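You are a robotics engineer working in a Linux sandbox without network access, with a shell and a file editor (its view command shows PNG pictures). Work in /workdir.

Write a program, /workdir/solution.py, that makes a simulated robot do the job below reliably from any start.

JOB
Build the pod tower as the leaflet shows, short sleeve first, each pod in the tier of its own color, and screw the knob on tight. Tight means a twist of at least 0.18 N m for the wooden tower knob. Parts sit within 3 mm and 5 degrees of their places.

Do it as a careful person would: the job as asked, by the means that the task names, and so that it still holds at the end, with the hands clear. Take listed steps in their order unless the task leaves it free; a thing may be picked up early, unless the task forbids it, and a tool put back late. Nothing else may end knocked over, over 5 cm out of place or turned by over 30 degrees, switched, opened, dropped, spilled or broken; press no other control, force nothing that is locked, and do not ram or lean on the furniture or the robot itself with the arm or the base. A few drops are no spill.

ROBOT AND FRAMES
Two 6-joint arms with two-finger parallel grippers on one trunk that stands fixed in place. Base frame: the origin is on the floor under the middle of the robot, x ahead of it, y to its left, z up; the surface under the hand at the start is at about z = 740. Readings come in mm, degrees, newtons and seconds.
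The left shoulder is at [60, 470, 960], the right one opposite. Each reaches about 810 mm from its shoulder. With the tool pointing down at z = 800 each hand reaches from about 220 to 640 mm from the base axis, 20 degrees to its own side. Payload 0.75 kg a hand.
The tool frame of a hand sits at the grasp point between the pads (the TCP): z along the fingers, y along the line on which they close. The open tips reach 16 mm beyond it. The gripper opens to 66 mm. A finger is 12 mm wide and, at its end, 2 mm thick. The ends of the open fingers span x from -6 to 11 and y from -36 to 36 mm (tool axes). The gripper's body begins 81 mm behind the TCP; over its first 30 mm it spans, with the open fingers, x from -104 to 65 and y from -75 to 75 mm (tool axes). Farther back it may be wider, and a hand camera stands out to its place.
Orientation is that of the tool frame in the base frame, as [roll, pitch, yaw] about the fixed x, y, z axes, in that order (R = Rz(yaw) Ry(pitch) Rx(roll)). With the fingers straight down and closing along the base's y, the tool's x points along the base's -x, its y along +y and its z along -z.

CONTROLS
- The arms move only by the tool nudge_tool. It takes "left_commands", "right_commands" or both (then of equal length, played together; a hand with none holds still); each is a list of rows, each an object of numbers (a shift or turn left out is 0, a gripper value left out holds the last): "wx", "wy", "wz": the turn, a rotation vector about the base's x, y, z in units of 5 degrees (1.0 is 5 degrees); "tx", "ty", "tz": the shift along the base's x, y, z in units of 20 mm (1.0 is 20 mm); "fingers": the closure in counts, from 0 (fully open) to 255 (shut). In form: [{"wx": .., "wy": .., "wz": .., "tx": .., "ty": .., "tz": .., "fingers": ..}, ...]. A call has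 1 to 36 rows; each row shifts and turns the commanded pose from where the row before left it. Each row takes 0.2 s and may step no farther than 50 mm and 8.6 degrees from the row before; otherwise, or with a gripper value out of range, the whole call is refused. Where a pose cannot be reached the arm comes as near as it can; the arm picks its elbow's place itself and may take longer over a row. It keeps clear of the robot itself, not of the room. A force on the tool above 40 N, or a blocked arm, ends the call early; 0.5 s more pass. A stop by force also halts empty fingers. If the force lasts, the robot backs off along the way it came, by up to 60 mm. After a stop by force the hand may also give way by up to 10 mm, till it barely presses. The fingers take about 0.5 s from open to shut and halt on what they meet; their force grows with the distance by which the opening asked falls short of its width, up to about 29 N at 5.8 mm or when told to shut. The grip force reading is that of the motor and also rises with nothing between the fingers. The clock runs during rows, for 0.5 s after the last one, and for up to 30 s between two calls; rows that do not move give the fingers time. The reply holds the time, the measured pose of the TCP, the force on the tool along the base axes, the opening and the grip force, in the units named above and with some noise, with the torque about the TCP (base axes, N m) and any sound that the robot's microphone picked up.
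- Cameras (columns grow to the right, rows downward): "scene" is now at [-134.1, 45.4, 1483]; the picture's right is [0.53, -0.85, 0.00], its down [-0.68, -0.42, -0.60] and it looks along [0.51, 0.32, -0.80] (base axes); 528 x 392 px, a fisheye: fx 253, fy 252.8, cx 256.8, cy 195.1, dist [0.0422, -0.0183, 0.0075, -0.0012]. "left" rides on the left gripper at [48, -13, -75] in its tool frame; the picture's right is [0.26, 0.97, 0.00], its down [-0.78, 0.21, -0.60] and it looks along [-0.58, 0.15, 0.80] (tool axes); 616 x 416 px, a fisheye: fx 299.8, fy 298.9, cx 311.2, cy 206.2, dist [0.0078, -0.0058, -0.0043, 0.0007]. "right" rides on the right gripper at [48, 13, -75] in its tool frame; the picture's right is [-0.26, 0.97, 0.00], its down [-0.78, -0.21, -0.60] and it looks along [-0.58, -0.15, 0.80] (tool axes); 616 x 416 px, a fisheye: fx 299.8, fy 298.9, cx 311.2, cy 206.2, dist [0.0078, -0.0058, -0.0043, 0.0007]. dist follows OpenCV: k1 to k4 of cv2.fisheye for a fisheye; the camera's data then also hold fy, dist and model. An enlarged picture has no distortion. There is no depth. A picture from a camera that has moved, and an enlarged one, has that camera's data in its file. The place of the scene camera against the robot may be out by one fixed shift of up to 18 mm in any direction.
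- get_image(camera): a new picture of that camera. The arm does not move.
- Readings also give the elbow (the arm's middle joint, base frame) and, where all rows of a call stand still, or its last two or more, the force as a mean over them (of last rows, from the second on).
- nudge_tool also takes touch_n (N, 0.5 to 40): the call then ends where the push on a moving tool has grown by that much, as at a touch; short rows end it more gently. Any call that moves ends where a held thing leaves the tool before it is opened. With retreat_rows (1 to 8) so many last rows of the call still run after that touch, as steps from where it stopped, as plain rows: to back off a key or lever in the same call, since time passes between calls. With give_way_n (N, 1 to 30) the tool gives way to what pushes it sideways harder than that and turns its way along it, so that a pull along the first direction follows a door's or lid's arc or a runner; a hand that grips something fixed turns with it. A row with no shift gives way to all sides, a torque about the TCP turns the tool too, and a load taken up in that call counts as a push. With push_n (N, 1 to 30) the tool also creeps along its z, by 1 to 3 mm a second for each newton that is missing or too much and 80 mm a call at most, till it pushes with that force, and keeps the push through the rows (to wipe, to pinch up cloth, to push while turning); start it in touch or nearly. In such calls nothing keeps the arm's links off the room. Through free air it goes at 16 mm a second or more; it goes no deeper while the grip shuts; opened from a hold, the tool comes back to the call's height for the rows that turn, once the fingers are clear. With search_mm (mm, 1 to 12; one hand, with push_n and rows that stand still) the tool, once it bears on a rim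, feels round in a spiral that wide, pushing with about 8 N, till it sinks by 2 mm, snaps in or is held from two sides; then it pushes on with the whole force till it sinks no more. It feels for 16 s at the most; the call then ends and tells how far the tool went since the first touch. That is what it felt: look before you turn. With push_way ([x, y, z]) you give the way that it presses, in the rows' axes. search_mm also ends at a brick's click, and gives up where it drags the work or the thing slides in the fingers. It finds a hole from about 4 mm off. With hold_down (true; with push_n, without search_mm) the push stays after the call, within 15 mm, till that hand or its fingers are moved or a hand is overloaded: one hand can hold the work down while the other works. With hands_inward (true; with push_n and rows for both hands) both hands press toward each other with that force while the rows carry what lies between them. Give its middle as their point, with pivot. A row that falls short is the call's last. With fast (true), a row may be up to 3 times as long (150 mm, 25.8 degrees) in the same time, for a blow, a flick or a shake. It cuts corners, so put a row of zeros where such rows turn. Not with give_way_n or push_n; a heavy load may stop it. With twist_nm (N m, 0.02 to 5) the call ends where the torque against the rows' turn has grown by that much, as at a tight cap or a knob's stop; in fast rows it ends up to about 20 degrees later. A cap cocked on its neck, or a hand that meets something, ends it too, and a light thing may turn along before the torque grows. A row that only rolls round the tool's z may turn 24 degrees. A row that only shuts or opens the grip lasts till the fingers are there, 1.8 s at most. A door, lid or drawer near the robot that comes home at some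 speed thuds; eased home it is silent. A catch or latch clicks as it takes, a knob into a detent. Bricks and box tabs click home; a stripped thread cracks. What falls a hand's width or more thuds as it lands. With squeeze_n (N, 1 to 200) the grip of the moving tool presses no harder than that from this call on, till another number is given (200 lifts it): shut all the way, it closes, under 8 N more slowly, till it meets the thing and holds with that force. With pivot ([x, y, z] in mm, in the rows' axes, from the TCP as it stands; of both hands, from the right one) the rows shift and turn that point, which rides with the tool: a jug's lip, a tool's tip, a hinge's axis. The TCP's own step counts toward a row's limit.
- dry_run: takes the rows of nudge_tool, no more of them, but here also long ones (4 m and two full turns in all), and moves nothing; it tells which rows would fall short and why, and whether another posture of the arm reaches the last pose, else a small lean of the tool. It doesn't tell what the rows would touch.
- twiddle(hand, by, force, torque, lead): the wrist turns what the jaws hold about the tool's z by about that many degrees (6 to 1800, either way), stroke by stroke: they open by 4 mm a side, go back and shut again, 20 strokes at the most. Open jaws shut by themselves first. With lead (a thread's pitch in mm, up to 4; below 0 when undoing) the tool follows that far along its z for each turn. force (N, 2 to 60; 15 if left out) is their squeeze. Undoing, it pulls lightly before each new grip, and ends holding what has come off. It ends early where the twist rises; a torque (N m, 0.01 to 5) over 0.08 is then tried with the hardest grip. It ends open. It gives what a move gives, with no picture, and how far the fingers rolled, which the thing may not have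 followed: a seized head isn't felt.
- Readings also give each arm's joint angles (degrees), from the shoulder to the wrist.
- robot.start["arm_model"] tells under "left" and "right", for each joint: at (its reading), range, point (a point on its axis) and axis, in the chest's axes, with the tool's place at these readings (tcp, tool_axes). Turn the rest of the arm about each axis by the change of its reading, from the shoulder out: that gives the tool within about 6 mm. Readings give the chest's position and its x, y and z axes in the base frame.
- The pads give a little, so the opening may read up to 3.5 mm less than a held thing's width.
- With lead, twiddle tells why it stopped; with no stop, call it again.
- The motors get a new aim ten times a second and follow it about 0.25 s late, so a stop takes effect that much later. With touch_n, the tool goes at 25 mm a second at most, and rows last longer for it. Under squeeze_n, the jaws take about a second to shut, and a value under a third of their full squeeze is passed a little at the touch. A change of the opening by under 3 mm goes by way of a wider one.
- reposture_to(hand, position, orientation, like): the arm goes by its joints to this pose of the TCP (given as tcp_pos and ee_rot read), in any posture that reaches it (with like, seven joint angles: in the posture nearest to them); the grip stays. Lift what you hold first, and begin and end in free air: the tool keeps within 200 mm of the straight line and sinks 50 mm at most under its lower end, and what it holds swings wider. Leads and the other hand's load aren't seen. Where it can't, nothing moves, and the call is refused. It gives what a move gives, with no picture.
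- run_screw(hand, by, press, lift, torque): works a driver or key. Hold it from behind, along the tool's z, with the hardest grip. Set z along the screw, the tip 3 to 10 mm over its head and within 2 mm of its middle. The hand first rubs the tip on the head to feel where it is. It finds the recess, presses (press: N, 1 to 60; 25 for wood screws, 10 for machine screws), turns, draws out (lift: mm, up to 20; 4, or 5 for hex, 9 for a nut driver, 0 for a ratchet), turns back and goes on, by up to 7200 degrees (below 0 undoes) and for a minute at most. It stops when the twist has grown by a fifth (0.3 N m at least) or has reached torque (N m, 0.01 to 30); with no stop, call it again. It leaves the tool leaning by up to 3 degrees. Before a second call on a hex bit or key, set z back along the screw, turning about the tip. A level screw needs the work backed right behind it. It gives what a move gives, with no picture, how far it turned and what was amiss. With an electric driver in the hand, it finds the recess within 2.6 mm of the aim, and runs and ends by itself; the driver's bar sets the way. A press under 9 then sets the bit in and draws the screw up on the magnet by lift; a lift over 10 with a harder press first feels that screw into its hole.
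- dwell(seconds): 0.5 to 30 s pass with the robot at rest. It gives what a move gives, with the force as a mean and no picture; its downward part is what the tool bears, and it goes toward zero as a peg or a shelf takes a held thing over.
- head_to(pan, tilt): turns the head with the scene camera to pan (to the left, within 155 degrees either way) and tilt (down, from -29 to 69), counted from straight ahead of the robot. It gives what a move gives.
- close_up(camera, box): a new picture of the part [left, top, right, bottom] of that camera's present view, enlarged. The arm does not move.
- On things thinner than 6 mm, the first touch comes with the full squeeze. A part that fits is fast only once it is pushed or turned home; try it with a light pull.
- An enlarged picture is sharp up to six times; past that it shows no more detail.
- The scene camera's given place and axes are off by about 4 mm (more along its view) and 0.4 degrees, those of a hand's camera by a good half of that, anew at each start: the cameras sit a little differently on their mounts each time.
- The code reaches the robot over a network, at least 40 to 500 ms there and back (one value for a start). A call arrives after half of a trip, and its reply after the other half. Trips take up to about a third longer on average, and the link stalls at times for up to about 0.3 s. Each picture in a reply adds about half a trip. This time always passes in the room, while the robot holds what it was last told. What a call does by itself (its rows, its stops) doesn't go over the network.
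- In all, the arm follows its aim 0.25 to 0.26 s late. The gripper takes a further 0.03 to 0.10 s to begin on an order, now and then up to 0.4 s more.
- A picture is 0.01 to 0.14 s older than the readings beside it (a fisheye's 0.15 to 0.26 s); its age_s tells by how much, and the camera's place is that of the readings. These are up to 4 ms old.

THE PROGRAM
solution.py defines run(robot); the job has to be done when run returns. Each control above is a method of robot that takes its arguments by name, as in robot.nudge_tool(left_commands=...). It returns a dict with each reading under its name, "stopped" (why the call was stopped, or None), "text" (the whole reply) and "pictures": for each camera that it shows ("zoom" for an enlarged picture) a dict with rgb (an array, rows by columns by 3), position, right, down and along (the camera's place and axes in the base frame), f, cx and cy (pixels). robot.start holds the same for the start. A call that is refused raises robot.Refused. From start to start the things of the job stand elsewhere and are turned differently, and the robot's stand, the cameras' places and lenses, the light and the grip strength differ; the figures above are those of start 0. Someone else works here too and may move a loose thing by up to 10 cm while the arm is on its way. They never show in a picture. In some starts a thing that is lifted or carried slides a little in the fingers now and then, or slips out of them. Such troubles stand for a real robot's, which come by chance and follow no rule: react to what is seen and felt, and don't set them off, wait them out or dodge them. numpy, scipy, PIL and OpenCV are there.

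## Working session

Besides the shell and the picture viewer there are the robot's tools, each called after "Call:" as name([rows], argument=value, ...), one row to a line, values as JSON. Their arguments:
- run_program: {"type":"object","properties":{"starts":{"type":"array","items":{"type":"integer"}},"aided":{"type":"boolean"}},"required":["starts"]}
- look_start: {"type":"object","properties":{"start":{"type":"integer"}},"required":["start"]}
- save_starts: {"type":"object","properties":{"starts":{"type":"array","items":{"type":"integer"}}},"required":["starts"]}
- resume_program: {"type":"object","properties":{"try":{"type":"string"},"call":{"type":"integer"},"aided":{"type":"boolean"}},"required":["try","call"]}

Start 0 reads:
t: 0.0
left_tcp_pos: [325.7, 261.9, 1061.5]
left_ee_rot: [179.4, -0.5, 179.9]
left_ft_force: [-0.2, 0.2, 0.0]
left_ft_torque: [0.0, 0.0, 0.02]
left_grip_width: 66.0
left_gripper_force: 0.0
left_joint angles: [38.1, -3.6, 0.0, 94.0, -0.1, 90.4, 38.0]
left_elbow: [91.9, 445.0, 1262.9]
right_tcp_pos: [348.6, -46.2, 983.6]
right_ee_rot: [-179.2, -0.5, -179.7]
right_ft_force: [-0.9, 0.3, -0.3]
right_ft_torque: [0.0, 0.01, 0.02]
right_grip_width: 66.0
right_gripper_force: 0.1
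right_joint angles: [55.7, 33.7, 0.0, 55.0, 0.0, 92.3, 55.5]
right_elbow: [181.9, -291.0, 1176.0]
chest position: [-0.2, 0.1, 959.9]
chest axes: [[1.0, 0.0004, 0.0], [-0.0004, 1.0, 0.0], [0.0, 0.0, 1.0]]
head pan, tilt: [32.0, 52.8]
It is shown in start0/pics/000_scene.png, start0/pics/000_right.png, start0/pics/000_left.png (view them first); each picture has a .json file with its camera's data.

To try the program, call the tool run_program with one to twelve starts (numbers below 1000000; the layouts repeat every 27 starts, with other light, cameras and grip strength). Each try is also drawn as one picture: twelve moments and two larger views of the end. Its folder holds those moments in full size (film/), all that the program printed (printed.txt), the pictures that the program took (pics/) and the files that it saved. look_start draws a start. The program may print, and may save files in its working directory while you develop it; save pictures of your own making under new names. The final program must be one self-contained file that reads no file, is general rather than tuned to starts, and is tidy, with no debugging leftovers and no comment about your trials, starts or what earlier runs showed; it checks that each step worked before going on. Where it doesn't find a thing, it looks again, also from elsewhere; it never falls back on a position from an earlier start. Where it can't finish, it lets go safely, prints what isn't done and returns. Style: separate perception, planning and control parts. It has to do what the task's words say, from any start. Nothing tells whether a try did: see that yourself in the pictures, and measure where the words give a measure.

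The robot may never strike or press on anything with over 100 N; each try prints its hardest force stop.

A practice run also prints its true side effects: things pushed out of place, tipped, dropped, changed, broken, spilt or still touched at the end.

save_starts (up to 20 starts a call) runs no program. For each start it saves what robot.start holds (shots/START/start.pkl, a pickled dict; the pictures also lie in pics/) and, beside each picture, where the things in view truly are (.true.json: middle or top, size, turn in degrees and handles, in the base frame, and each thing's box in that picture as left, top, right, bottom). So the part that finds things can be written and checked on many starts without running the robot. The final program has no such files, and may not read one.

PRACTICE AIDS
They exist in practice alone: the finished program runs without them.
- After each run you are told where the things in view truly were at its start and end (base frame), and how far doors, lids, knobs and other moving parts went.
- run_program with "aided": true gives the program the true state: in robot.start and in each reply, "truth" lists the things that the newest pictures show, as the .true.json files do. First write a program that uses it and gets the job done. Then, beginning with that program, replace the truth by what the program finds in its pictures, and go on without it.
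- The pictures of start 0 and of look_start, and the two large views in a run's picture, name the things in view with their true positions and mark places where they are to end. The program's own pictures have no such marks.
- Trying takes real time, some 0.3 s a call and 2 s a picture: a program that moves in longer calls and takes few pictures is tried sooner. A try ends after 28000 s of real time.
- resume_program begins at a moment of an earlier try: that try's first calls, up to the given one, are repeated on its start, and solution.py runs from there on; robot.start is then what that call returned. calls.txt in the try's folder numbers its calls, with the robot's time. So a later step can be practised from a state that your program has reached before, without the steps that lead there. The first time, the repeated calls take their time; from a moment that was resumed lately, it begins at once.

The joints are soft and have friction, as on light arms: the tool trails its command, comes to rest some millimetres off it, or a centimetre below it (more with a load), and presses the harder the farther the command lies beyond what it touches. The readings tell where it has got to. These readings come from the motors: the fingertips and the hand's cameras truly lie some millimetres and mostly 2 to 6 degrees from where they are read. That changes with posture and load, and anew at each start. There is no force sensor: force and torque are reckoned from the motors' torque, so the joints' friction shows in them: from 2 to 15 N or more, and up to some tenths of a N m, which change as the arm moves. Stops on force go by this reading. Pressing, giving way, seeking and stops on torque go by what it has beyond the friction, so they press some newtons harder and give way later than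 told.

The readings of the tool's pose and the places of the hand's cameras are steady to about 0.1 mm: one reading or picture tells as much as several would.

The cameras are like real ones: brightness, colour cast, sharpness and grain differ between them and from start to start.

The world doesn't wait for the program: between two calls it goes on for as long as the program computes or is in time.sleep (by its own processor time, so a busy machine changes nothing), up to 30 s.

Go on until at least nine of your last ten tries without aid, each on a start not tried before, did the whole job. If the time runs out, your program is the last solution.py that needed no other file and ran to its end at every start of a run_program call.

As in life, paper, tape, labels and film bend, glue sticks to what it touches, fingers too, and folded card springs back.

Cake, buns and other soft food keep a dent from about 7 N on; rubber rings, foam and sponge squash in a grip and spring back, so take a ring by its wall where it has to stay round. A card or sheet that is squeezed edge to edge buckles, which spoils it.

```bash
cd /workdir; ls -laR . | head -50; cat start0/pics/*.json; nproc; free -g; python3 -c "import cv2, numpy, scipy; print(cv2.__version__, numpy.__version__, scipy.__version__)"
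```

```text
.:
total 16
drwxr-xr-x  4 agent agent 4096 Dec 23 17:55 .
drwxr-xr-x 22 root  root  4096 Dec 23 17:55 ..
drwxr-xr-x  2 agent agent 4096 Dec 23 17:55 pics
drwxr-xr-x  3 agent agent 4096 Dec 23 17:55 start0

./pics:
total 8
drwxr-xr-x 2 agent agent 4096 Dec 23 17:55 .
drwxr-xr-x 4 agent agent 4096 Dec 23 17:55 ..

./start0:
total 12
drwxr-xr-x 3 agent agent 4096 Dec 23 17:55 .
drwxr-xr-x 4 agent agent 4096 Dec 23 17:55 ..
drwxr-xr-x 2 agent agent 4096 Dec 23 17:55 pics

./start0/pics:
total 960
drwxr-xr-x 2 agent agent   4096 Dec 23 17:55 .
drwxr-xr-x 3 agent agent   4096 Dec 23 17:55 ..
-rw-r--r-- 1 agent agent    269 Jan  1  1970 000_left.json
-rw-r--r-- 1 agent agent 356343 Jan  1  1970 000_left.png
-rw-r--r-- 1 agent agent    274 Jan  1  1970 000_right.json
-rw-r--r-- 1 agent agent 344009 Jan  1  1970 000_right.png
-rw-r--r-- 1 agent agent    272 Jan  1  1970 000_scene.json
-rw-r--r-- 1 agent agent 260929 Jan  1  1970 000_scene.png
{"position": [279.0, 248.0, 1137.0], "right": [-0.2553, 0.9669, 0.0116], "down": [0.781, 0.199, 0.5919], "along": [0.57, 0.1602, -0.8059], "f": 299.8, "cx": 311.2, "cy": 206.2, "fy": 298.9, "dist": [0.0078, -0.0058, -0.0043, 0.0007], "model": "fisheye", "age_s": 0.221}{"position": [302.1, -32.2, 1059.5], "right": [0.2504, 0.968, -0.0168], "down": [0.7815, -0.1918, 0.5937], "along": [0.5715, -0.1618, -0.8045], "f": 299.8, "cx": 311.2, "cy": 206.2, "fy": 298.9, "dist": [0.0078, -0.0058, -0.0043, 0.0007], "model": "fisheye", "age_s": 0.211}{"position": [-134.1, 45.4, 1483.0], "right": [0.5298, -0.8481, 0.0], "down": [-0.676, -0.4223, -0.6039], "along": [0.5122, 0.3199, -0.7971], "f": 253.0, "cx": 256.8, "cy": 195.1, "fy": 252.8, "dist": [0.0422, -0.0183, 0.0075, -0.0012], "model": "fisheye", "age_s": 0.182}2
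               total        used        free      shared  buff/cache   available
Mem:               3           0           3           0           0           3
Swap:              0           0           0
4.12.0 2.3.5 1.16.1
```

View /workdir/start0/pics/000_scene.png

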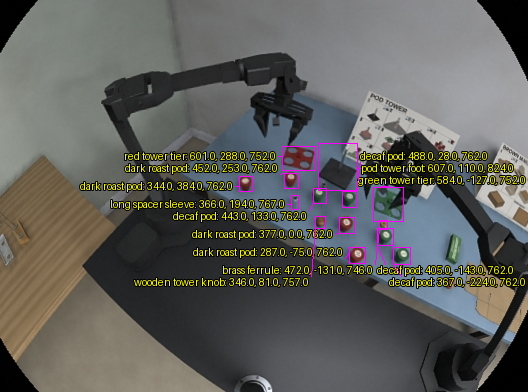

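View /workdir/start0/pics/000_right.png

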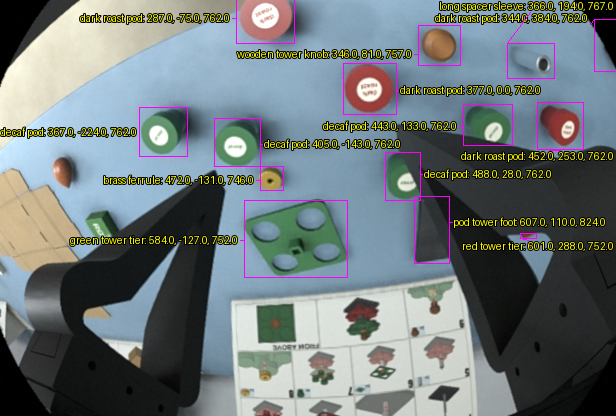

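View /workdir/start0/pics/000_left.png

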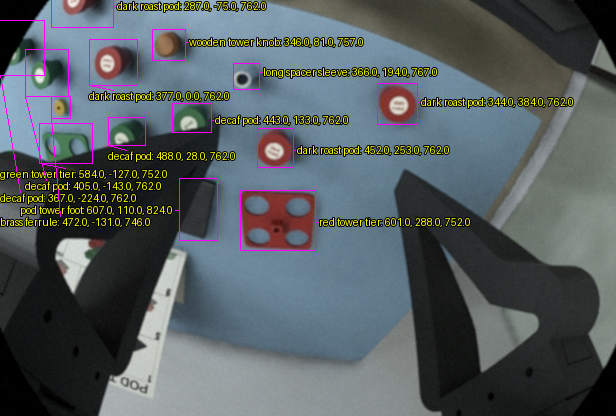

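Call:
save_starts(starts=[0,1,2,3,4,5,6,7,8,9,10,11,12,13,14,15,16,17,18,19])

```text
shots/0: start.pkl, pics/000_scene.true.json, pics/000_right.true.json, pics/000_left.true.json
shots/1: start.pkl, pics/000_scene.true.json, pics/000_right.true.json, pics/000_left.true.json
shots/2: start.pkl, pics/000_scene.true.json, pics/000_right.true.json, pics/000_left.true.json
shots/3: start.pkl, pics/000_scene.true.json, pics/000_right.true.json, pics/000_left.true.json
shots/4: start.pkl, pics/000_scene.true.json, pics/000_right.true.json, pics/000_left.true.json
shots/5: start.pkl, pics/000_scene.true.json, pics/000_right.true.json, pics/000_left.true.json
shots/6: start.pkl, pics/000_scene.true.json, pics/000_right.true.json, pics/000_left.true.json
shots/7: start.pkl, pics/000_scene.true.json, pics/000_right.true.json, pics/000_left.true.json
shots/8: start.pkl, pics/000_scene.true.json, pics/000_right.true.json, pics/000_left.true.json
shots/9: start.pkl, pics/000_scene.true.json, pics/000_right.true.json, pics/000_left.true.json
shots/10: start.pkl, pics/000_scene.true.json, pics/000_right.true.json, pics/000_left.true.json
shots/11: start.pkl, pics/000_scene.true.json, pics/000_right.true.json, pics/000_left.true.json
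shots/12: start.pkl, pics/000_scene.true.json, pics/000_right.true.json, pics/000_left.true.json
shots/13: start.pkl, pics/000_scene.true.json, pics/000_right.true.json, pics/000_left.true.json
shots/14: start.pkl, pics/000_scene.true.json, pics/000_right.true.json, pics/000_left.true.json
shots/15: start.pkl, pics/000_scene.true.json, pics/000_right.true.json, pics/000_left.true.json
shots/16: start.pkl, pics/000_scene.true.json, pics/000_right.true.json, pics/000_left.true.json
shots/17: start.pkl, pics/000_scene.true.json, pics/000_right.true.json, pics/000_left.true.json
shots/18: start.pkl, pics/000_scene.true.json, pics/000_right.true.json, pics/000_left.true.json
shots/19: start.pkl, pics/000_scene.true.json, pics/000_right.true.json, pics/000_left.true.json
```

Call:
look_start(start=1)

```text
t: 0.0
left_tcp_pos: [278.5, 76.0, 1046.0]
left_ee_rot: [179.1, -0.5, 179.8]
left_ft_force: [0.0, 1.0, 0.5]
left_ft_torque: [-0.03, -0.03, 0.0]
left_grip_width: 65.9
left_gripper_force: 0.0
left_joint angles: [61.0, 19.2, 0.0, 66.6, 0.0, 95.2, 60.8]
left_elbow: [135.2, 335.0, 1224.0]
right_tcp_pos: [390.1, -274.3, 995.5]
right_ee_rot: [-179.5, -0.7, -179.8]
right_ft_force: [0.1, 0.8, 0.2]
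right_ft_torque: [-0.02, -0.02, 0.03]
right_grip_width: 65.9
right_gripper_force: 0.0
right_joint angles: [30.7, 6.3, 0.0, 94.5, 0.0, 80.1, 30.5]
right_elbow: [139.0, -423.1, 1251.9]
chest position: [0.1, 0.1, 960.1]
chest axes: [[1.0, 0.0, 0.0], [0.0, 1.0, 0.0], [0.0, 0.0, 1.0]]
head pan, tilt: [4.1, 38.4]
pictures: runs/002_start1/pics/000_scene.png, runs/002_start1/pics/000_right.png, runs/002_start1/pics/000_left.png
```

```bash
cd /workdir; cat shots/0/pics/000_scene.true.json; echo; python3 -c "
import pickle
d=pickle.load(open('shots/0/start.pkl','rb'))
for k,v in d.items():
    if k=='pictures':
        for c,p in v.items(): print(c,{a:(b if a!='rgb' else b.shape) for a,b in p.items()})
    else: print(k,repr(v))
"; ls shots/0/pics
```

```text
{"time_s": 0.0, "things": [{"name": "pod tower foot", "centre": [607.0, 110.0, 824.0], "size": [125.0, 125.0, 169.0], "yaw": -94.0, "tilt": 0, "foot_top_z": [740.0, 909.0], "box": [318, 143, 357, 190]}, {"name": "red tower tier", "centre": [601.0, 288.0, 752.0], "size": [122.0, 122.0, 24.0], "yaw": -167.0, "tilt": 0, "foot_top_z": [740.0, 764.0], "box": [282, 146, 315, 170]}, {"name": "dark roast pod", "centre": [344.0, 384.0, 762.0], "size": [46.0, 46.0, 44.0], "yaw": 106.0, "tilt": 0, "foot_top_z": [740.0, 784.0], "box": [239, 176, 252, 191]}, {"name": "dark roast pod", "centre": [287.0, -75.0, 762.0], "size": [46.0, 46.0, 44.0], "yaw": -83.0, "tilt": 0, "foot_top_z": [740.0, 784.0], "box": [349, 247, 365, 263]}, {"name": "dark roast pod", "centre": [377.0, 0.0, 762.0], "size": [46.0, 46.0, 44.0], "yaw": -93.0, "tilt": 0, "foot_top_z": [740.0, 784.0], "box": [339, 217, 354, 233]}, {"name": "dark roast pod", "centre": [452.0, 253.0, 762.0], "size": [46.0, 46.0, 44.0], "yaw": 78.0, "tilt": 0, "foot_top_z": [740.0, 784.0],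 "box": [284, 173, 298, 188]}, {"name": "long spacer sleeve", "centre": [366.0, 194.0, 767.0], "size": [21.0, 21.0, 54.0], "yaw": 67.0, "tilt": 0, "foot_top_z": [740.0, 794.0], "box": [291, 195, 298, 209]}, {"name": "green tower tier", "centre": [584.0, -127.0, 752.0], "size": [122.0, 122.0, 24.0], "yaw": 7.0, "tilt": 0, "foot_top_z": [740.0, 764.0], "box": [373, 187, 403, 221]}, {"name": "decaf pod", "centre": [405.0, -143.0, 762.0], "size": [46.0, 46.0, 44.0], "yaw": -106.0, "tilt": 0, "foot_top_z": [740.0, 784.0], "box": [377, 228, 393, 245]}, {"name": "decaf pod", "centre": [443.0, 133.0, 762.0], "size": [46.0, 46.0, 44.0], "yaw": -41.0, "tilt": 0, "foot_top_z": [740.0, 784.0], "box": [313, 188, 326, 203]}, {"name": "decaf pod", "centre": [488.0, 28.0, 762.0], "size": [46.0, 46.0, 44.0], "yaw": 83.0, "tilt": 0, "foot_top_z": [740.0, 784.0], "box": [342, 191, 356, 207]}, {"name": "decaf pod", "centre": [367.0, -224.0, 762.0], "size": [46.0, 46.0, 44.0], "yaw": -61.0, "tilt": 0, "foot_top_z": [740.0, 784.0], "box": [393, 247, 410, 264]}, {"name": "brass ferrule", "centre": [472.0, -131.0, 746.0], "size": [28.0, 28.0, 12.0], "yaw": 154.0, "tilt": 0, "foot_top_z": [740.0, 752.0], "box": [379, 220, 387, 229]}, {"name": "wooden tower knob", "centre": [346.0, 81.0, 757.0], "size": [34.0, 34.0, 34.0], "yaw": -101.0, "tilt": 0, "foot_top_z": [740.0, 774.0], "box": [315, 216, 325, 228]}]}
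stopped None
text 't: 0.0\nleft_tcp_pos: [325.7, 261.9, 1061.5]\nleft_ee_rot: [179.4, -0.5, 179.9]\nleft_ft_force: [-0.2, 0.2, 0.0]\nleft_ft_torque: [0.0, 0.0, 0.02]\nleft_grip_width: 66.0\nleft_gripper_force: 0.0\nleft_joint angles: [38.1, -3.6, 0.0, 94.0, -0.1, 90.4, 38.0]\nleft_elbow: [91.9, 445.0, 1262.9]\nright_tcp_pos: [348.6, -46.2, 983.6]\nright_ee_rot: [-179.2, -0.5, -179.7]\nright_ft_force: [-0.9, 0.3, -0.3]\nright_ft_torque: [0.0, 0.01, 0.02]\nright_grip_width: 66.0\nright_gripper_force: 0.1\nright_joint angles: [55.7, 33.7, 0.0, 55.0, 0.0, 92.3, 55.5]\nright_elbow: [181.9, -291.0, 1176.0]\nchest position: [-0.2, 0.1, 959.9]\nchest axes: [[1.0, 0.0004, 0.0], [-0.0004, 1.0, 0.0], [0.0, 0.0, 1.0]]\nhead pan, tilt: [32.0, 52.8]'
t 0.0
left_tcp_pos [325.7, 261.9, 1061.5]
left_ee_rot [179.4, -0.5, 179.9]
left_ft_force [-0.2, 0.2, 0.0]
left_ft_torque [0.0, 0.0, 0.02]
left_grip_width 66.0
left_gripper_force 0.0
left_joint angles [38.1, -3.6, 0.0, 94.0, -0.1, 90.4, 38.0]
left_elbow [91.9, 445.0, 1262.9]
right_tcp_pos [348.6, -46.2, 983.6]
right_ee_rot [-179.2, -0.5, -179.7]
right_ft_force [-0.9, 0.3, -0.3]
right_ft_torque [0.0, 0.01, 0.02]
right_grip_width 66.0
right_gripper_force 0.1
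right_joint angles [55.7, 33.7, 0.0, 55.0, 0.0, 92.3, 55.5]
right_elbow [181.9, -291.0, 1176.0]
chest position [-0.2, 0.1, 959.9]
chest axes [[1.0, 0.0004, 0.0], [-0.0004, 1.0, 0.0], [0.0, 0.0, 1.0]]
head pan, tilt [32.0, 52.8]
scene {'position': array([-134.1,   45.4, 1483. ]), 'right': array([ 0.5298, -0.8481,  0.    ]), 'down': array([-0.676 , -0.4223, -0.6039]), 'along': array([ 0.5122,  0.3199, -0.7971]), 'f': 253.0, 'cx': 256.8, 'cy': 195.1, 'fy': 252.8, 'dist': array([ 0.0422, -0.0183,  0.0075, -0.0012]), 'model': 'fisheye', 'age_s': 0.182, 'rgb': (392, 528, 3)}
right {'position': array([ 302.1,  -32.2, 1059.5]), 'right': array([ 0.2504,  0.968 , -0.0168]), 'down': array([ 0.7815, -0.1918,  0.5937]), 'along': array([ 0.5715, -0.1618, -0.8045]), 'f': 299.8, 'cx': 311.2, 'cy': 206.2, 'fy': 298.9, 'dist': array([ 0.0078, -0.0058, -0.0043,  0.0007]), 'model': 'fisheye', 'age_s': 0.211, 'rgb': (416, 616, 3)}
left {'position': array([ 279.,  248., 1137.]), 'right': array([-0.2553,  0.9669,  0.0116]), 'down': array([0.781 , 0.199 , 0.5919]), 'along': array([ 0.57  ,  0.1602, -0.8059]), 'f': 299.8, 'cx': 311.2, 'cy': 206.2, 'fy': 298.9, 'dist': array([ 0.0078, -0.0058, -0.0043,  0.0007]), 'model': 'fisheye', 'age_s': 0.221, 'rgb': (416, 616, 3)}
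arm_model {'left': {'at': [38.13, -3.58, 0.0, 93.95, -0.1, 90.45, 37.96], 'range': [[-175.0, 175.0], [-104.0, 70.0], [0.0, 0.0], [2.0, 178.0], [-175.0, 175.0], [-105.0, 126.0], [-175.0, 175.0]], 'point': [[60.0, 470.0, -48.0], [60.0, 470.0, 0.0], [60.0, 470.0, 0.0], [92.0, 444.9, 303.1], [249.3, 321.4, 301.9], [328.0, 259.7, 301.2], [326.9, 260.7, 196.5]], 'axis': [[0.0, 0.0, -1.0], [0.6174, 0.7866, 0.0], [0.0, 0.0, 0.0], [0.6174, 0.7866, 0.0], [-0.7866, 0.6174, 0.0064], [0.6174, 0.7866, 0.0018], [0.0101, -0.0102, 0.9999]], 'slides': [False, False, False, False, False, False, False], 'tcp': [326.0, 261.7, 101.5], 'tool_axes': [[-1.0, 0.0021, 0.0093], [0.0022, 0.9999, 0.0102], [-0.0093, 0.0102, -0.9999]]}, 'right': {'at': [55.75, 33.73, 0.0, 54.97, -0.03, 92.29, 55.45], 'range': [[-175.0, 175.0], [-104.0, 70.0], [0.0, 0.0], [2.0, 178.0], [-175.0, 175.0], [-105.0, 126.0], [-175.0, 175.0]], 'point': [[60.0, -470.0, -48.1], [60.0, -470.0, 0.0], [60.0, -470.0, 0.0], [181.6, -291.4, 216.4], [294.2, -126.1, 221.0], [350.4, -43.5, 223.3], [349.5, -45.0, 118.5]], 'axis': [[0.0, 0.0, 1.0], [-0.8266, 0.5628, 0.0], [0.0, 0.0, 0.0], [-0.8266, 0.5628, 0.0], [0.5627, 0.8264, 0.0227], [-0.8266, 0.5628, -0.0006], [-0.0092, -0.0145, -0.9999]], 'slides': [False, False, False, False, False, False, False], 'tcp': [348.7, -46.4, 23.5], 'tool_axes': [[-1.0, -0.0043, 0.0085], [-0.0045, 0.9999, -0.0145], [-0.0084, -0.0145, -0.9999]]}}
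000_left.json
000_left.png
000_left.true.json
000_right.json
000_right.png
000_right.true.json
000_scene.json
000_scene.png
000_scene.true.json
```

View /workdir/runs/002_start1/pics/000_scene.png

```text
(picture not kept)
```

Call:
save_starts(starts=[20,21,22,23,24,25,26,27,28,29,30,31,32,33,34,35,36,37,38,39])

```text
shots/20: start.pkl, pics/000_scene.true.json, pics/000_right.true.json, pics/000_left.true.json
shots/21: start.pkl, pics/000_scene.true.json, pics/000_right.true.json, pics/000_left.true.json
shots/22: start.pkl, pics/000_scene.true.json, pics/000_right.true.json, pics/000_left.true.json
shots/23: start.pkl, pics/000_scene.true.json, pics/000_right.true.json, pics/000_left.true.json
shots/24: start.pkl, pics/000_scene.true.json, pics/000_right.true.json, pics/000_left.true.json
shots/25: start.pkl, pics/000_scene.true.json, pics/000_right.true.json, pics/000_left.true.json
shots/26: start.pkl, pics/000_scene.true.json, pics/000_right.true.json, pics/000_left.true.json
shots/27: start.pkl, pics/000_scene.true.json, pics/000_right.true.json, pics/000_left.true.json
shots/28: start.pkl, pics/000_scene.true.json, pics/000_right.true.json, pics/000_left.true.json
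shots/29: start.pkl, pics/000_scene.true.json, pics/000_right.true.json, pics/000_left.true.json
shots/30: start.pkl, pics/000_scene.true.json, pics/000_right.true.json, pics/000_left.true.json
shots/31: start.pkl, pics/000_scene.true.json, pics/000_right.true.json, pics/000_left.true.json
shots/32: start.pkl, pics/000_scene.true.json, pics/000_right.true.json, pics/000_left.true.json
shots/33: start.pkl, pics/000_scene.true.json, pics/000_right.true.json, pics/000_left.true.json
shots/34: start.pkl, pics/000_scene.true.json, pics/000_right.true.json, pics/000_left.true.json
shots/35: start.pkl, pics/000_scene.true.json, pics/000_right.true.json, pics/000_left.true.json
shots/36: start.pkl, pics/000_scene.true.json, pics/000_right.true.json, pics/000_left.true.json
shots/37: start.pkl, pics/000_scene.true.json, pics/000_right.true.json, pics/000_left.true.json
shots/38: start.pkl, pics/000_scene.true.json, pics/000_right.true.json, pics/000_left.true.json
shots/39: start.pkl, pics/000_scene.true.json, pics/000_right.true.json, pics/000_left.true.json
```

```bash
cd /workdir; cat > lst.py <<'E'
import json,pickle,glob,sys
for s in map(int,sys.argv[1:]):
    d=pickle.load(open(f'shots/{s}/start.pkl','rb'))
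    th={}
    for c in ['scene','left','right']:
        for t in json.load(open(f'shots/{s}/pics/000_{c}.true.json'))['things']:
            th[(t['name'],tuple(t['centre']))]=t
    print('==',s,d['left_tcp_pos'],d['right_tcp_pos'],d['head pan, tilt'],d['pictures']['scene']['position'], d['arm_model']['left']['point'][1], d['chest position'])
    for k in sorted(th):
        t=th[k]; print('   ',t['name'],t['centre'],t['size'],t['yaw'],t['tilt'],t['foot_top_z'], {a:b for a,b in t.items() if a not in ('name','centre','size','yaw','tilt','foot_top_z','box')} or '')
E
python3 lst.py 0 1 2 3 4 5
```

```text
== 0 [325.7, 261.9, 1061.5] [348.6, -46.2, 983.6] [32.0, 52.8] [-134.1   45.4 1483. ] [60.0, 470.0, 0.0] [-0.2, 0.1, 959.9]
    brass ferrule [472.0, -131.0, 746.0] [28.0, 28.0, 12.0] 154.0 0 [740.0, 752.0] 
    dark roast pod [287.0, -75.0, 762.0] [46.0, 46.0, 44.0] -83.0 0 [740.0, 784.0] 
    dark roast pod [344.0, 384.0, 762.0] [46.0, 46.0, 44.0] 106.0 0 [740.0, 784.0] 
    dark roast pod [377.0, 0.0, 762.0] [46.0, 46.0, 44.0] -93.0 0 [740.0, 784.0] 
    dark roast pod [452.0, 253.0, 762.0] [46.0, 46.0, 44.0] 78.0 0 [740.0, 784.0] 
    decaf pod [367.0, -224.0, 762.0] [46.0, 46.0, 44.0] -61.0 0 [740.0, 784.0] 
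    decaf pod [405.0, -143.0, 762.0] [46.0, 46.0, 44.0] -106.0 0 [740.0, 784.0] 
    decaf pod [443.0, 133.0, 762.0] [46.0, 46.0, 44.0] -41.0 0 [740.0, 784.0] 
    decaf pod [488.0, 28.0, 762.0] [46.0, 46.0, 44.0] 83.0 0 [740.0, 784.0] 
    green tower tier [584.0, -127.0, 752.0] [122.0, 122.0, 24.0] 7.0 0 [740.0, 764.0] 
    long spacer sleeve [366.0, 194.0, 767.0] [21.0, 21.0, 54.0] 67.0 0 [740.0, 794.0] 
    pod tower foot [607.0, 110.0, 824.0] [125.0, 125.0, 169.0] -94.0 0 [740.0, 909.0] 
    red tower tier [601.0, 288.0, 752.0] [122.0, 122.0, 24.0] -167.0 0 [740.0, 764.0] 
    wooden tower knob [346.0, 81.0, 757.0] [34.0, 34.0, 34.0] -101.0 0 [740.0, 774.0] 
== 1 [278.5, 76.0, 1046.0] [390.1, -274.3, 995.5] [4.1, 38.4] [-106.1    7.3 1506.8] [60.0, 470.0, 0.0] [0.1, 0.1, 960.1]
    brass ferrule [600.0, -170.0, 746.0] [28.0, 28.0, 12.0] 127.0 0 [740.0, 752.0] 
    dark roast pod [379.0, -487.0, 762.0] [46.0, 46.0, 44.0] -125.0 0 [740.0, 784.0] 
    dark roast pod [392.0, 187.0, 762.0] [46.0, 46.0, 44.0] -59.0 0 [740.0, 784.0] 
    dark roast pod [492.0, 215.0, 762.0] [46.0, 46.0, 44.0] -119.0 0 [740.0, 784.0] 
    dark roast pod [493.0, -553.0, 762.0] [46.0, 46.0, 44.0] -13.0 0 [740.0, 784.0] 
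    decaf pod [352.0, -4.0, 762.0] [46.0, 46.0, 44.0] -35.0 0 [740.0, 784.0] 
    decaf pod [376.0, -369.0, 762.0] [46.0, 46.0, 44.0] -98.0 0 [740.0, 784.0] 
    decaf pod [553.0, 106.0, 762.0] [46.0, 46.0, 44.0] -103.0 0 [740.0, 784.0] 
    decaf pod [665.0, -290.0, 762.0] [46.0, 46.0, 44.0] 142.0 0 [740.0, 784.0] 
    green tower tier [577.0, -414.0, 752.0] [122.0, 122.0, 24.0] 4.0 0 [740.0, 764.0] 
    long spacer sleeve [351.0, -258.0, 767.0] [21.0, 21.0, 54.0] -143.0 0 [740.0, 794.0] 
    pod tower foot [494.0, -200.0, 824.0] [125.0, 125.0, 169.0] 83.0 0 [740.0, 909.0] 
    red tower tier [581.0, -30.0, 752.0] [122.0, 122.0, 24.0] 108.0 0 [740.0, 764.0] 
    short spacer sleeve [442.0, -30.0, 754.0] [21.0, 21.0, 28.0] -104.0 0 [740.0, 768.0] 
    whole shallot [372.0, -651.0, 755.0] [54.0, 34.0, 31.0] -20.0 0 [740.0, 771.0] 
    wooden tower knob [303.0, -147.0, 757.0] [34.0, 34.0, 34.0] 117.0 0 [740.0, 774.0] 
== 2 [315.5, 158.9, 1030.4] [317.4, -153.2, 1018.0] [4.1, 38.8] [-106.5    7.2 1506.1] [60.0, 470.0, 0.0] [0.1, 0.2, 960.0]
    brass ferrule [393.0, -111.0, 746.0] [28.0, 28.0, 12.0] 57.0 0 [740.0, 752.0] 
    dark roast pod [316.0, -254.0, 762.0] [46.0, 46.0, 44.0] 172.0 0 [740.0, 784.0] 
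    dark roast pod [367.0, 366.0, 762.0] [46.0, 46.0, 44.0] -7.0 0 [740.0, 784.0] 
    dark roast pod [467.0, 274.0, 762.0] [46.0, 46.0, 44.0] -34.0 0 [740.0, 784.0] 
    dark roast pod [514.0, -409.0, 762.0] [46.0, 46.0, 44.0] -95.0 0 [740.0, 784.0] 
    decaf pod [310.0, 53.0, 762.0] [46.0, 46.0, 44.0] 155.0 0 [740.0, 784.0] 
    decaf pod [427.0, -373.0, 762.0] [46.0, 46.0, 44.0] -152.0 0 [740.0, 784.0] 
    decaf pod [550.0, -275.0, 762.0] [46.0, 46.0, 44.0] 170.0 0 [740.0, 784.0] 
    decaf pod [625.0, 18.0, 762.0] [46.0, 46.0, 44.0] -45.0 0 [740.0, 784.0] 
    green tower tier [667.0, -253.0, 752.0] [122.0, 122.0, 24.0] 0.0 0 [740.0, 764.0] 
    long spacer sleeve [406.0, 218.0, 767.0] [21.0, 21.0, 54.0] -104.0 0 [740.0, 794.0] 
    pod tower foot [458.0, 22.0, 824.0] [125.0, 125.0, 169.0] -146.0 0 [740.0, 909.0] 
    red tower tier [584.0, 225.0, 752.0] [122.0, 122.0, 24.0] 5.0 0 [740.0, 764.0] 
    short spacer sleeve [496.0, -113.0, 754.0] [21.0, 21.0, 28.0] -164.0 0 [740.0, 768.0] 
    whole shallot [372.0, -501.0, 755.0] [54.0, 34.0, 31.0] -20.0 0 [740.0, 771.0] 
    wooden tower knob [596.0, -92.0, 757.0] [34.0, 34.0, 34.0] -157.0 0 [740.0, 774.0] 
== 3 [375.4, 181.1, 1004.8] [267.3, -108.3, 1064.1] [-21.3, 37.1] [-111.8  -37.2 1509.1] [60.0, 470.0, 0.0] [-0.1, -0.0, 959.9]
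    brass ferrule [280.0, -32.0, 746.0] [28.0, 28.0, 12.0] -26.0 0 [740.0, 752.0] 
    dark roast pod [313.0, 238.0, 762.0] [46.0, 46.0, 44.0] -137.0 0 [740.0, 784.0] 
    dark roast pod [345.0, -259.0, 762.0] [46.0, 46.0, 44.0] -45.0 0 [740.0, 784.0] 
    dark roast pod [355.0, -335.0, 762.0] [46.0, 46.0, 44.0] -74.0 0 [740.0, 784.0] 
    dark roast pod [555.0, 340.0, 762.0] [46.0, 46.0, 44.0] 59.0 0 [740.0, 784.0] 
    decaf pod [278.0, -158.0, 762.0] [46.0, 46.0, 44.0] -78.0 0 [740.0, 784.0] 
    decaf pod [404.0, 288.0, 762.0] [46.0, 46.0, 44.0] -156.0 0 [740.0, 784.0] 
    decaf pod [405.0, 210.0, 762.0] [46.0, 46.0, 44.0] -31.0 0 [740.0, 784.0] 
    decaf pod [444.0, -276.0, 762.0] [46.0, 46.0, 44.0] 174.0 0 [740.0, 784.0] 
    green tower tier [500.0, -116.0, 752.0] [122.0, 122.0, 24.0] -88.0 0 [740.0, 764.0] 
    leaflet [745.0, 43.0, 873.0] [420.0, 193.0, 265.0] -81.0 0 [740.0, 1005.0] 
    long spacer sleeve [358.0, -102.0, 767.0] [21.0, 21.0, 54.0] -43.0 0 [740.0, 794.0] 
    pod tower foot [412.0, 56.0, 824.0] [125.0, 125.0, 169.0] -83.0 0 [740.0, 909.0] 
    red tower tier [524.0, 223.0, 752.0] [122.0, 122.0, 24.0] -82.0 0 [740.0, 764.0] 
    short spacer sleeve [270.0, 112.0, 754.0] [21.0, 21.0, 28.0] 174.0 0 [740.0, 768.0] 
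    wooden tower knob [531.0, -278.0, 757.0] [34.0, 34.0, 34.0] 176.0 0 [740.0, 774.0] 
== 4 [328.3, 128.4, 993.5] [318.2, -152.9, 1020.9] [-15.1, 64.6] [-139.9  -18.1 1467.1] [60.0, 470.0, 0.0] [0.0, -0.2, 960.2]
    brass ferrule [363.0, -48.0, 746.0] [28.0, 28.0, 12.0] -102.0 0 [740.0, 752.0] 
    dark roast pod [332.0, 191.0, 762.0] [46.0, 46.0, 44.0] -48.0 0 [740.0, 784.0] 
    dark roast pod [416.0, -284.0, 762.0] [46.0, 46.0, 44.0] 88.0 0 [740.0, 784.0] 
    dark roast pod [539.0, 378.0, 762.0] [46.0, 46.0, 44.0] 178.0 0 [740.0, 784.0] 
    dark roast pod [568.0, -114.0, 762.0] [46.0, 46.0, 44.0] -5.0 0 [740.0, 784.0] 
    decaf pod [330.0, -215.0, 762.0] [46.0, 46.0, 44.0] -117.0 0 [740.0, 784.0] 
    decaf pod [397.0, -351.0, 762.0] [46.0, 46.0, 44.0] 11.0 0 [740.0, 784.0] 
    decaf pod [443.0, 319.0, 762.0] [46.0, 46.0, 44.0] 39.0 0 [740.0, 784.0] 
    decaf pod [608.0, 2.0, 762.0] [46.0, 46.0, 44.0] -65.0 0 [740.0, 784.0] 
    green tower tier [547.0, -307.0, 752.0] [122.0, 122.0, 24.0] -157.0 0 [740.0, 764.0] 
    long spacer sleeve [315.0, 10.0, 767.0] [21.0, 21.0, 54.0] -33.0 0 [740.0, 794.0] 
    pod tower foot [490.0, -8.0, 824.0] [125.0, 125.0, 169.0] -88.0 0 [740.0, 909.0] 
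    red tower tier [598.0, 205.0, 752.0] [122.0, 122.0, 24.0] 148.0 0 [740.0, 764.0] 
    short spacer sleeve [411.0, -118.0, 754.0] [21.0, 21.0, 28.0] 171.0 0 [740.0, 768.0] 
    whole shallot [372.0, -501.0, 755.0] [54.0, 34.0, 31.0] -20.0 0 [740.0, 771.0] 
    wooden tower knob [455.0, 199.0, 757.0] [34.0, 34.0, 34.0] 30.0 0 [740.0, 774.0] 
== 5 [279.6, 73.7, 1063.1] [441.9, -317.5, 991.1] [15.7, 67.4] [-144.4   17.5 1463.7] [60.0, 470.0, 0.0] [-0.1, -0.1, 960.3]
    brass ferrule [399.0, -276.0, 746.0] [28.0, 28.0, 12.0] 34.0 0 [740.0, 752.0] 
    dark roast pod [338.0, 140.0, 762.0] [46.0, 46.0, 44.0] 161.0 0 [740.0, 784.0] 
    dark roast pod [393.0, -55.0, 762.0] [46.0, 46.0, 44.0] -149.0 0 [740.0, 784.0] 
    dark roast pod [397.0, -406.0, 762.0] [46.0, 46.0, 44.0] -87.0 0 [740.0, 784.0] 
    dark roast pod [486.0, -362.0, 762.0] [46.0, 46.0, 44.0] -5.0 0 [740.0, 784.0] 
    decaf pod [314.0, -222.0, 762.0] [46.0, 46.0, 44.0] 10.0 0 [740.0, 784.0] 
    decaf pod [364.0, 272.0, 762.0] [46.0, 46.0, 44.0] 113.0 0 [740.0, 784.0] 
    decaf pod [379.0, 386.0, 762.0] [46.0, 46.0, 44.0] 123.0 0 [740.0, 784.0] 
    decaf pod [431.0, -172.0, 762.0] [46.0, 46.0, 44.0] 27.0 0 [740.0, 784.0] 
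    green tower tier [584.0, -225.0, 752.0] [122.0, 122.0, 24.0] 63.0 0 [740.0, 764.0] 
    long spacer sleeve [454.0, -92.0, 767.0] [21.0, 21.0, 54.0] -149.0 0 [740.0, 794.0] 
    pod tower foot [571.0, -15.0, 824.0] [125.0, 125.0, 169.0] 58.0 0 [740.0, 909.0] 
    red tower tier [546.0, 215.0, 752.0] [122.0, 122.0, 24.0] -87.0 0 [740.0, 764.0] 
    short spacer sleeve [453.0, 61.0, 754.0] [21.0, 21.0, 28.0] 66.0 0 [740.0, 768.0] 
    whole shallot [372.0, -501.0, 755.0] [54.0, 34.0, 31.0] -20.0 0 [740.0, 771.0] 
    wooden tower knob [350.0, 32.0, 757.0] [34.0, 34.0, 34.0] 88.0 0 [740.0, 774.0] 
```

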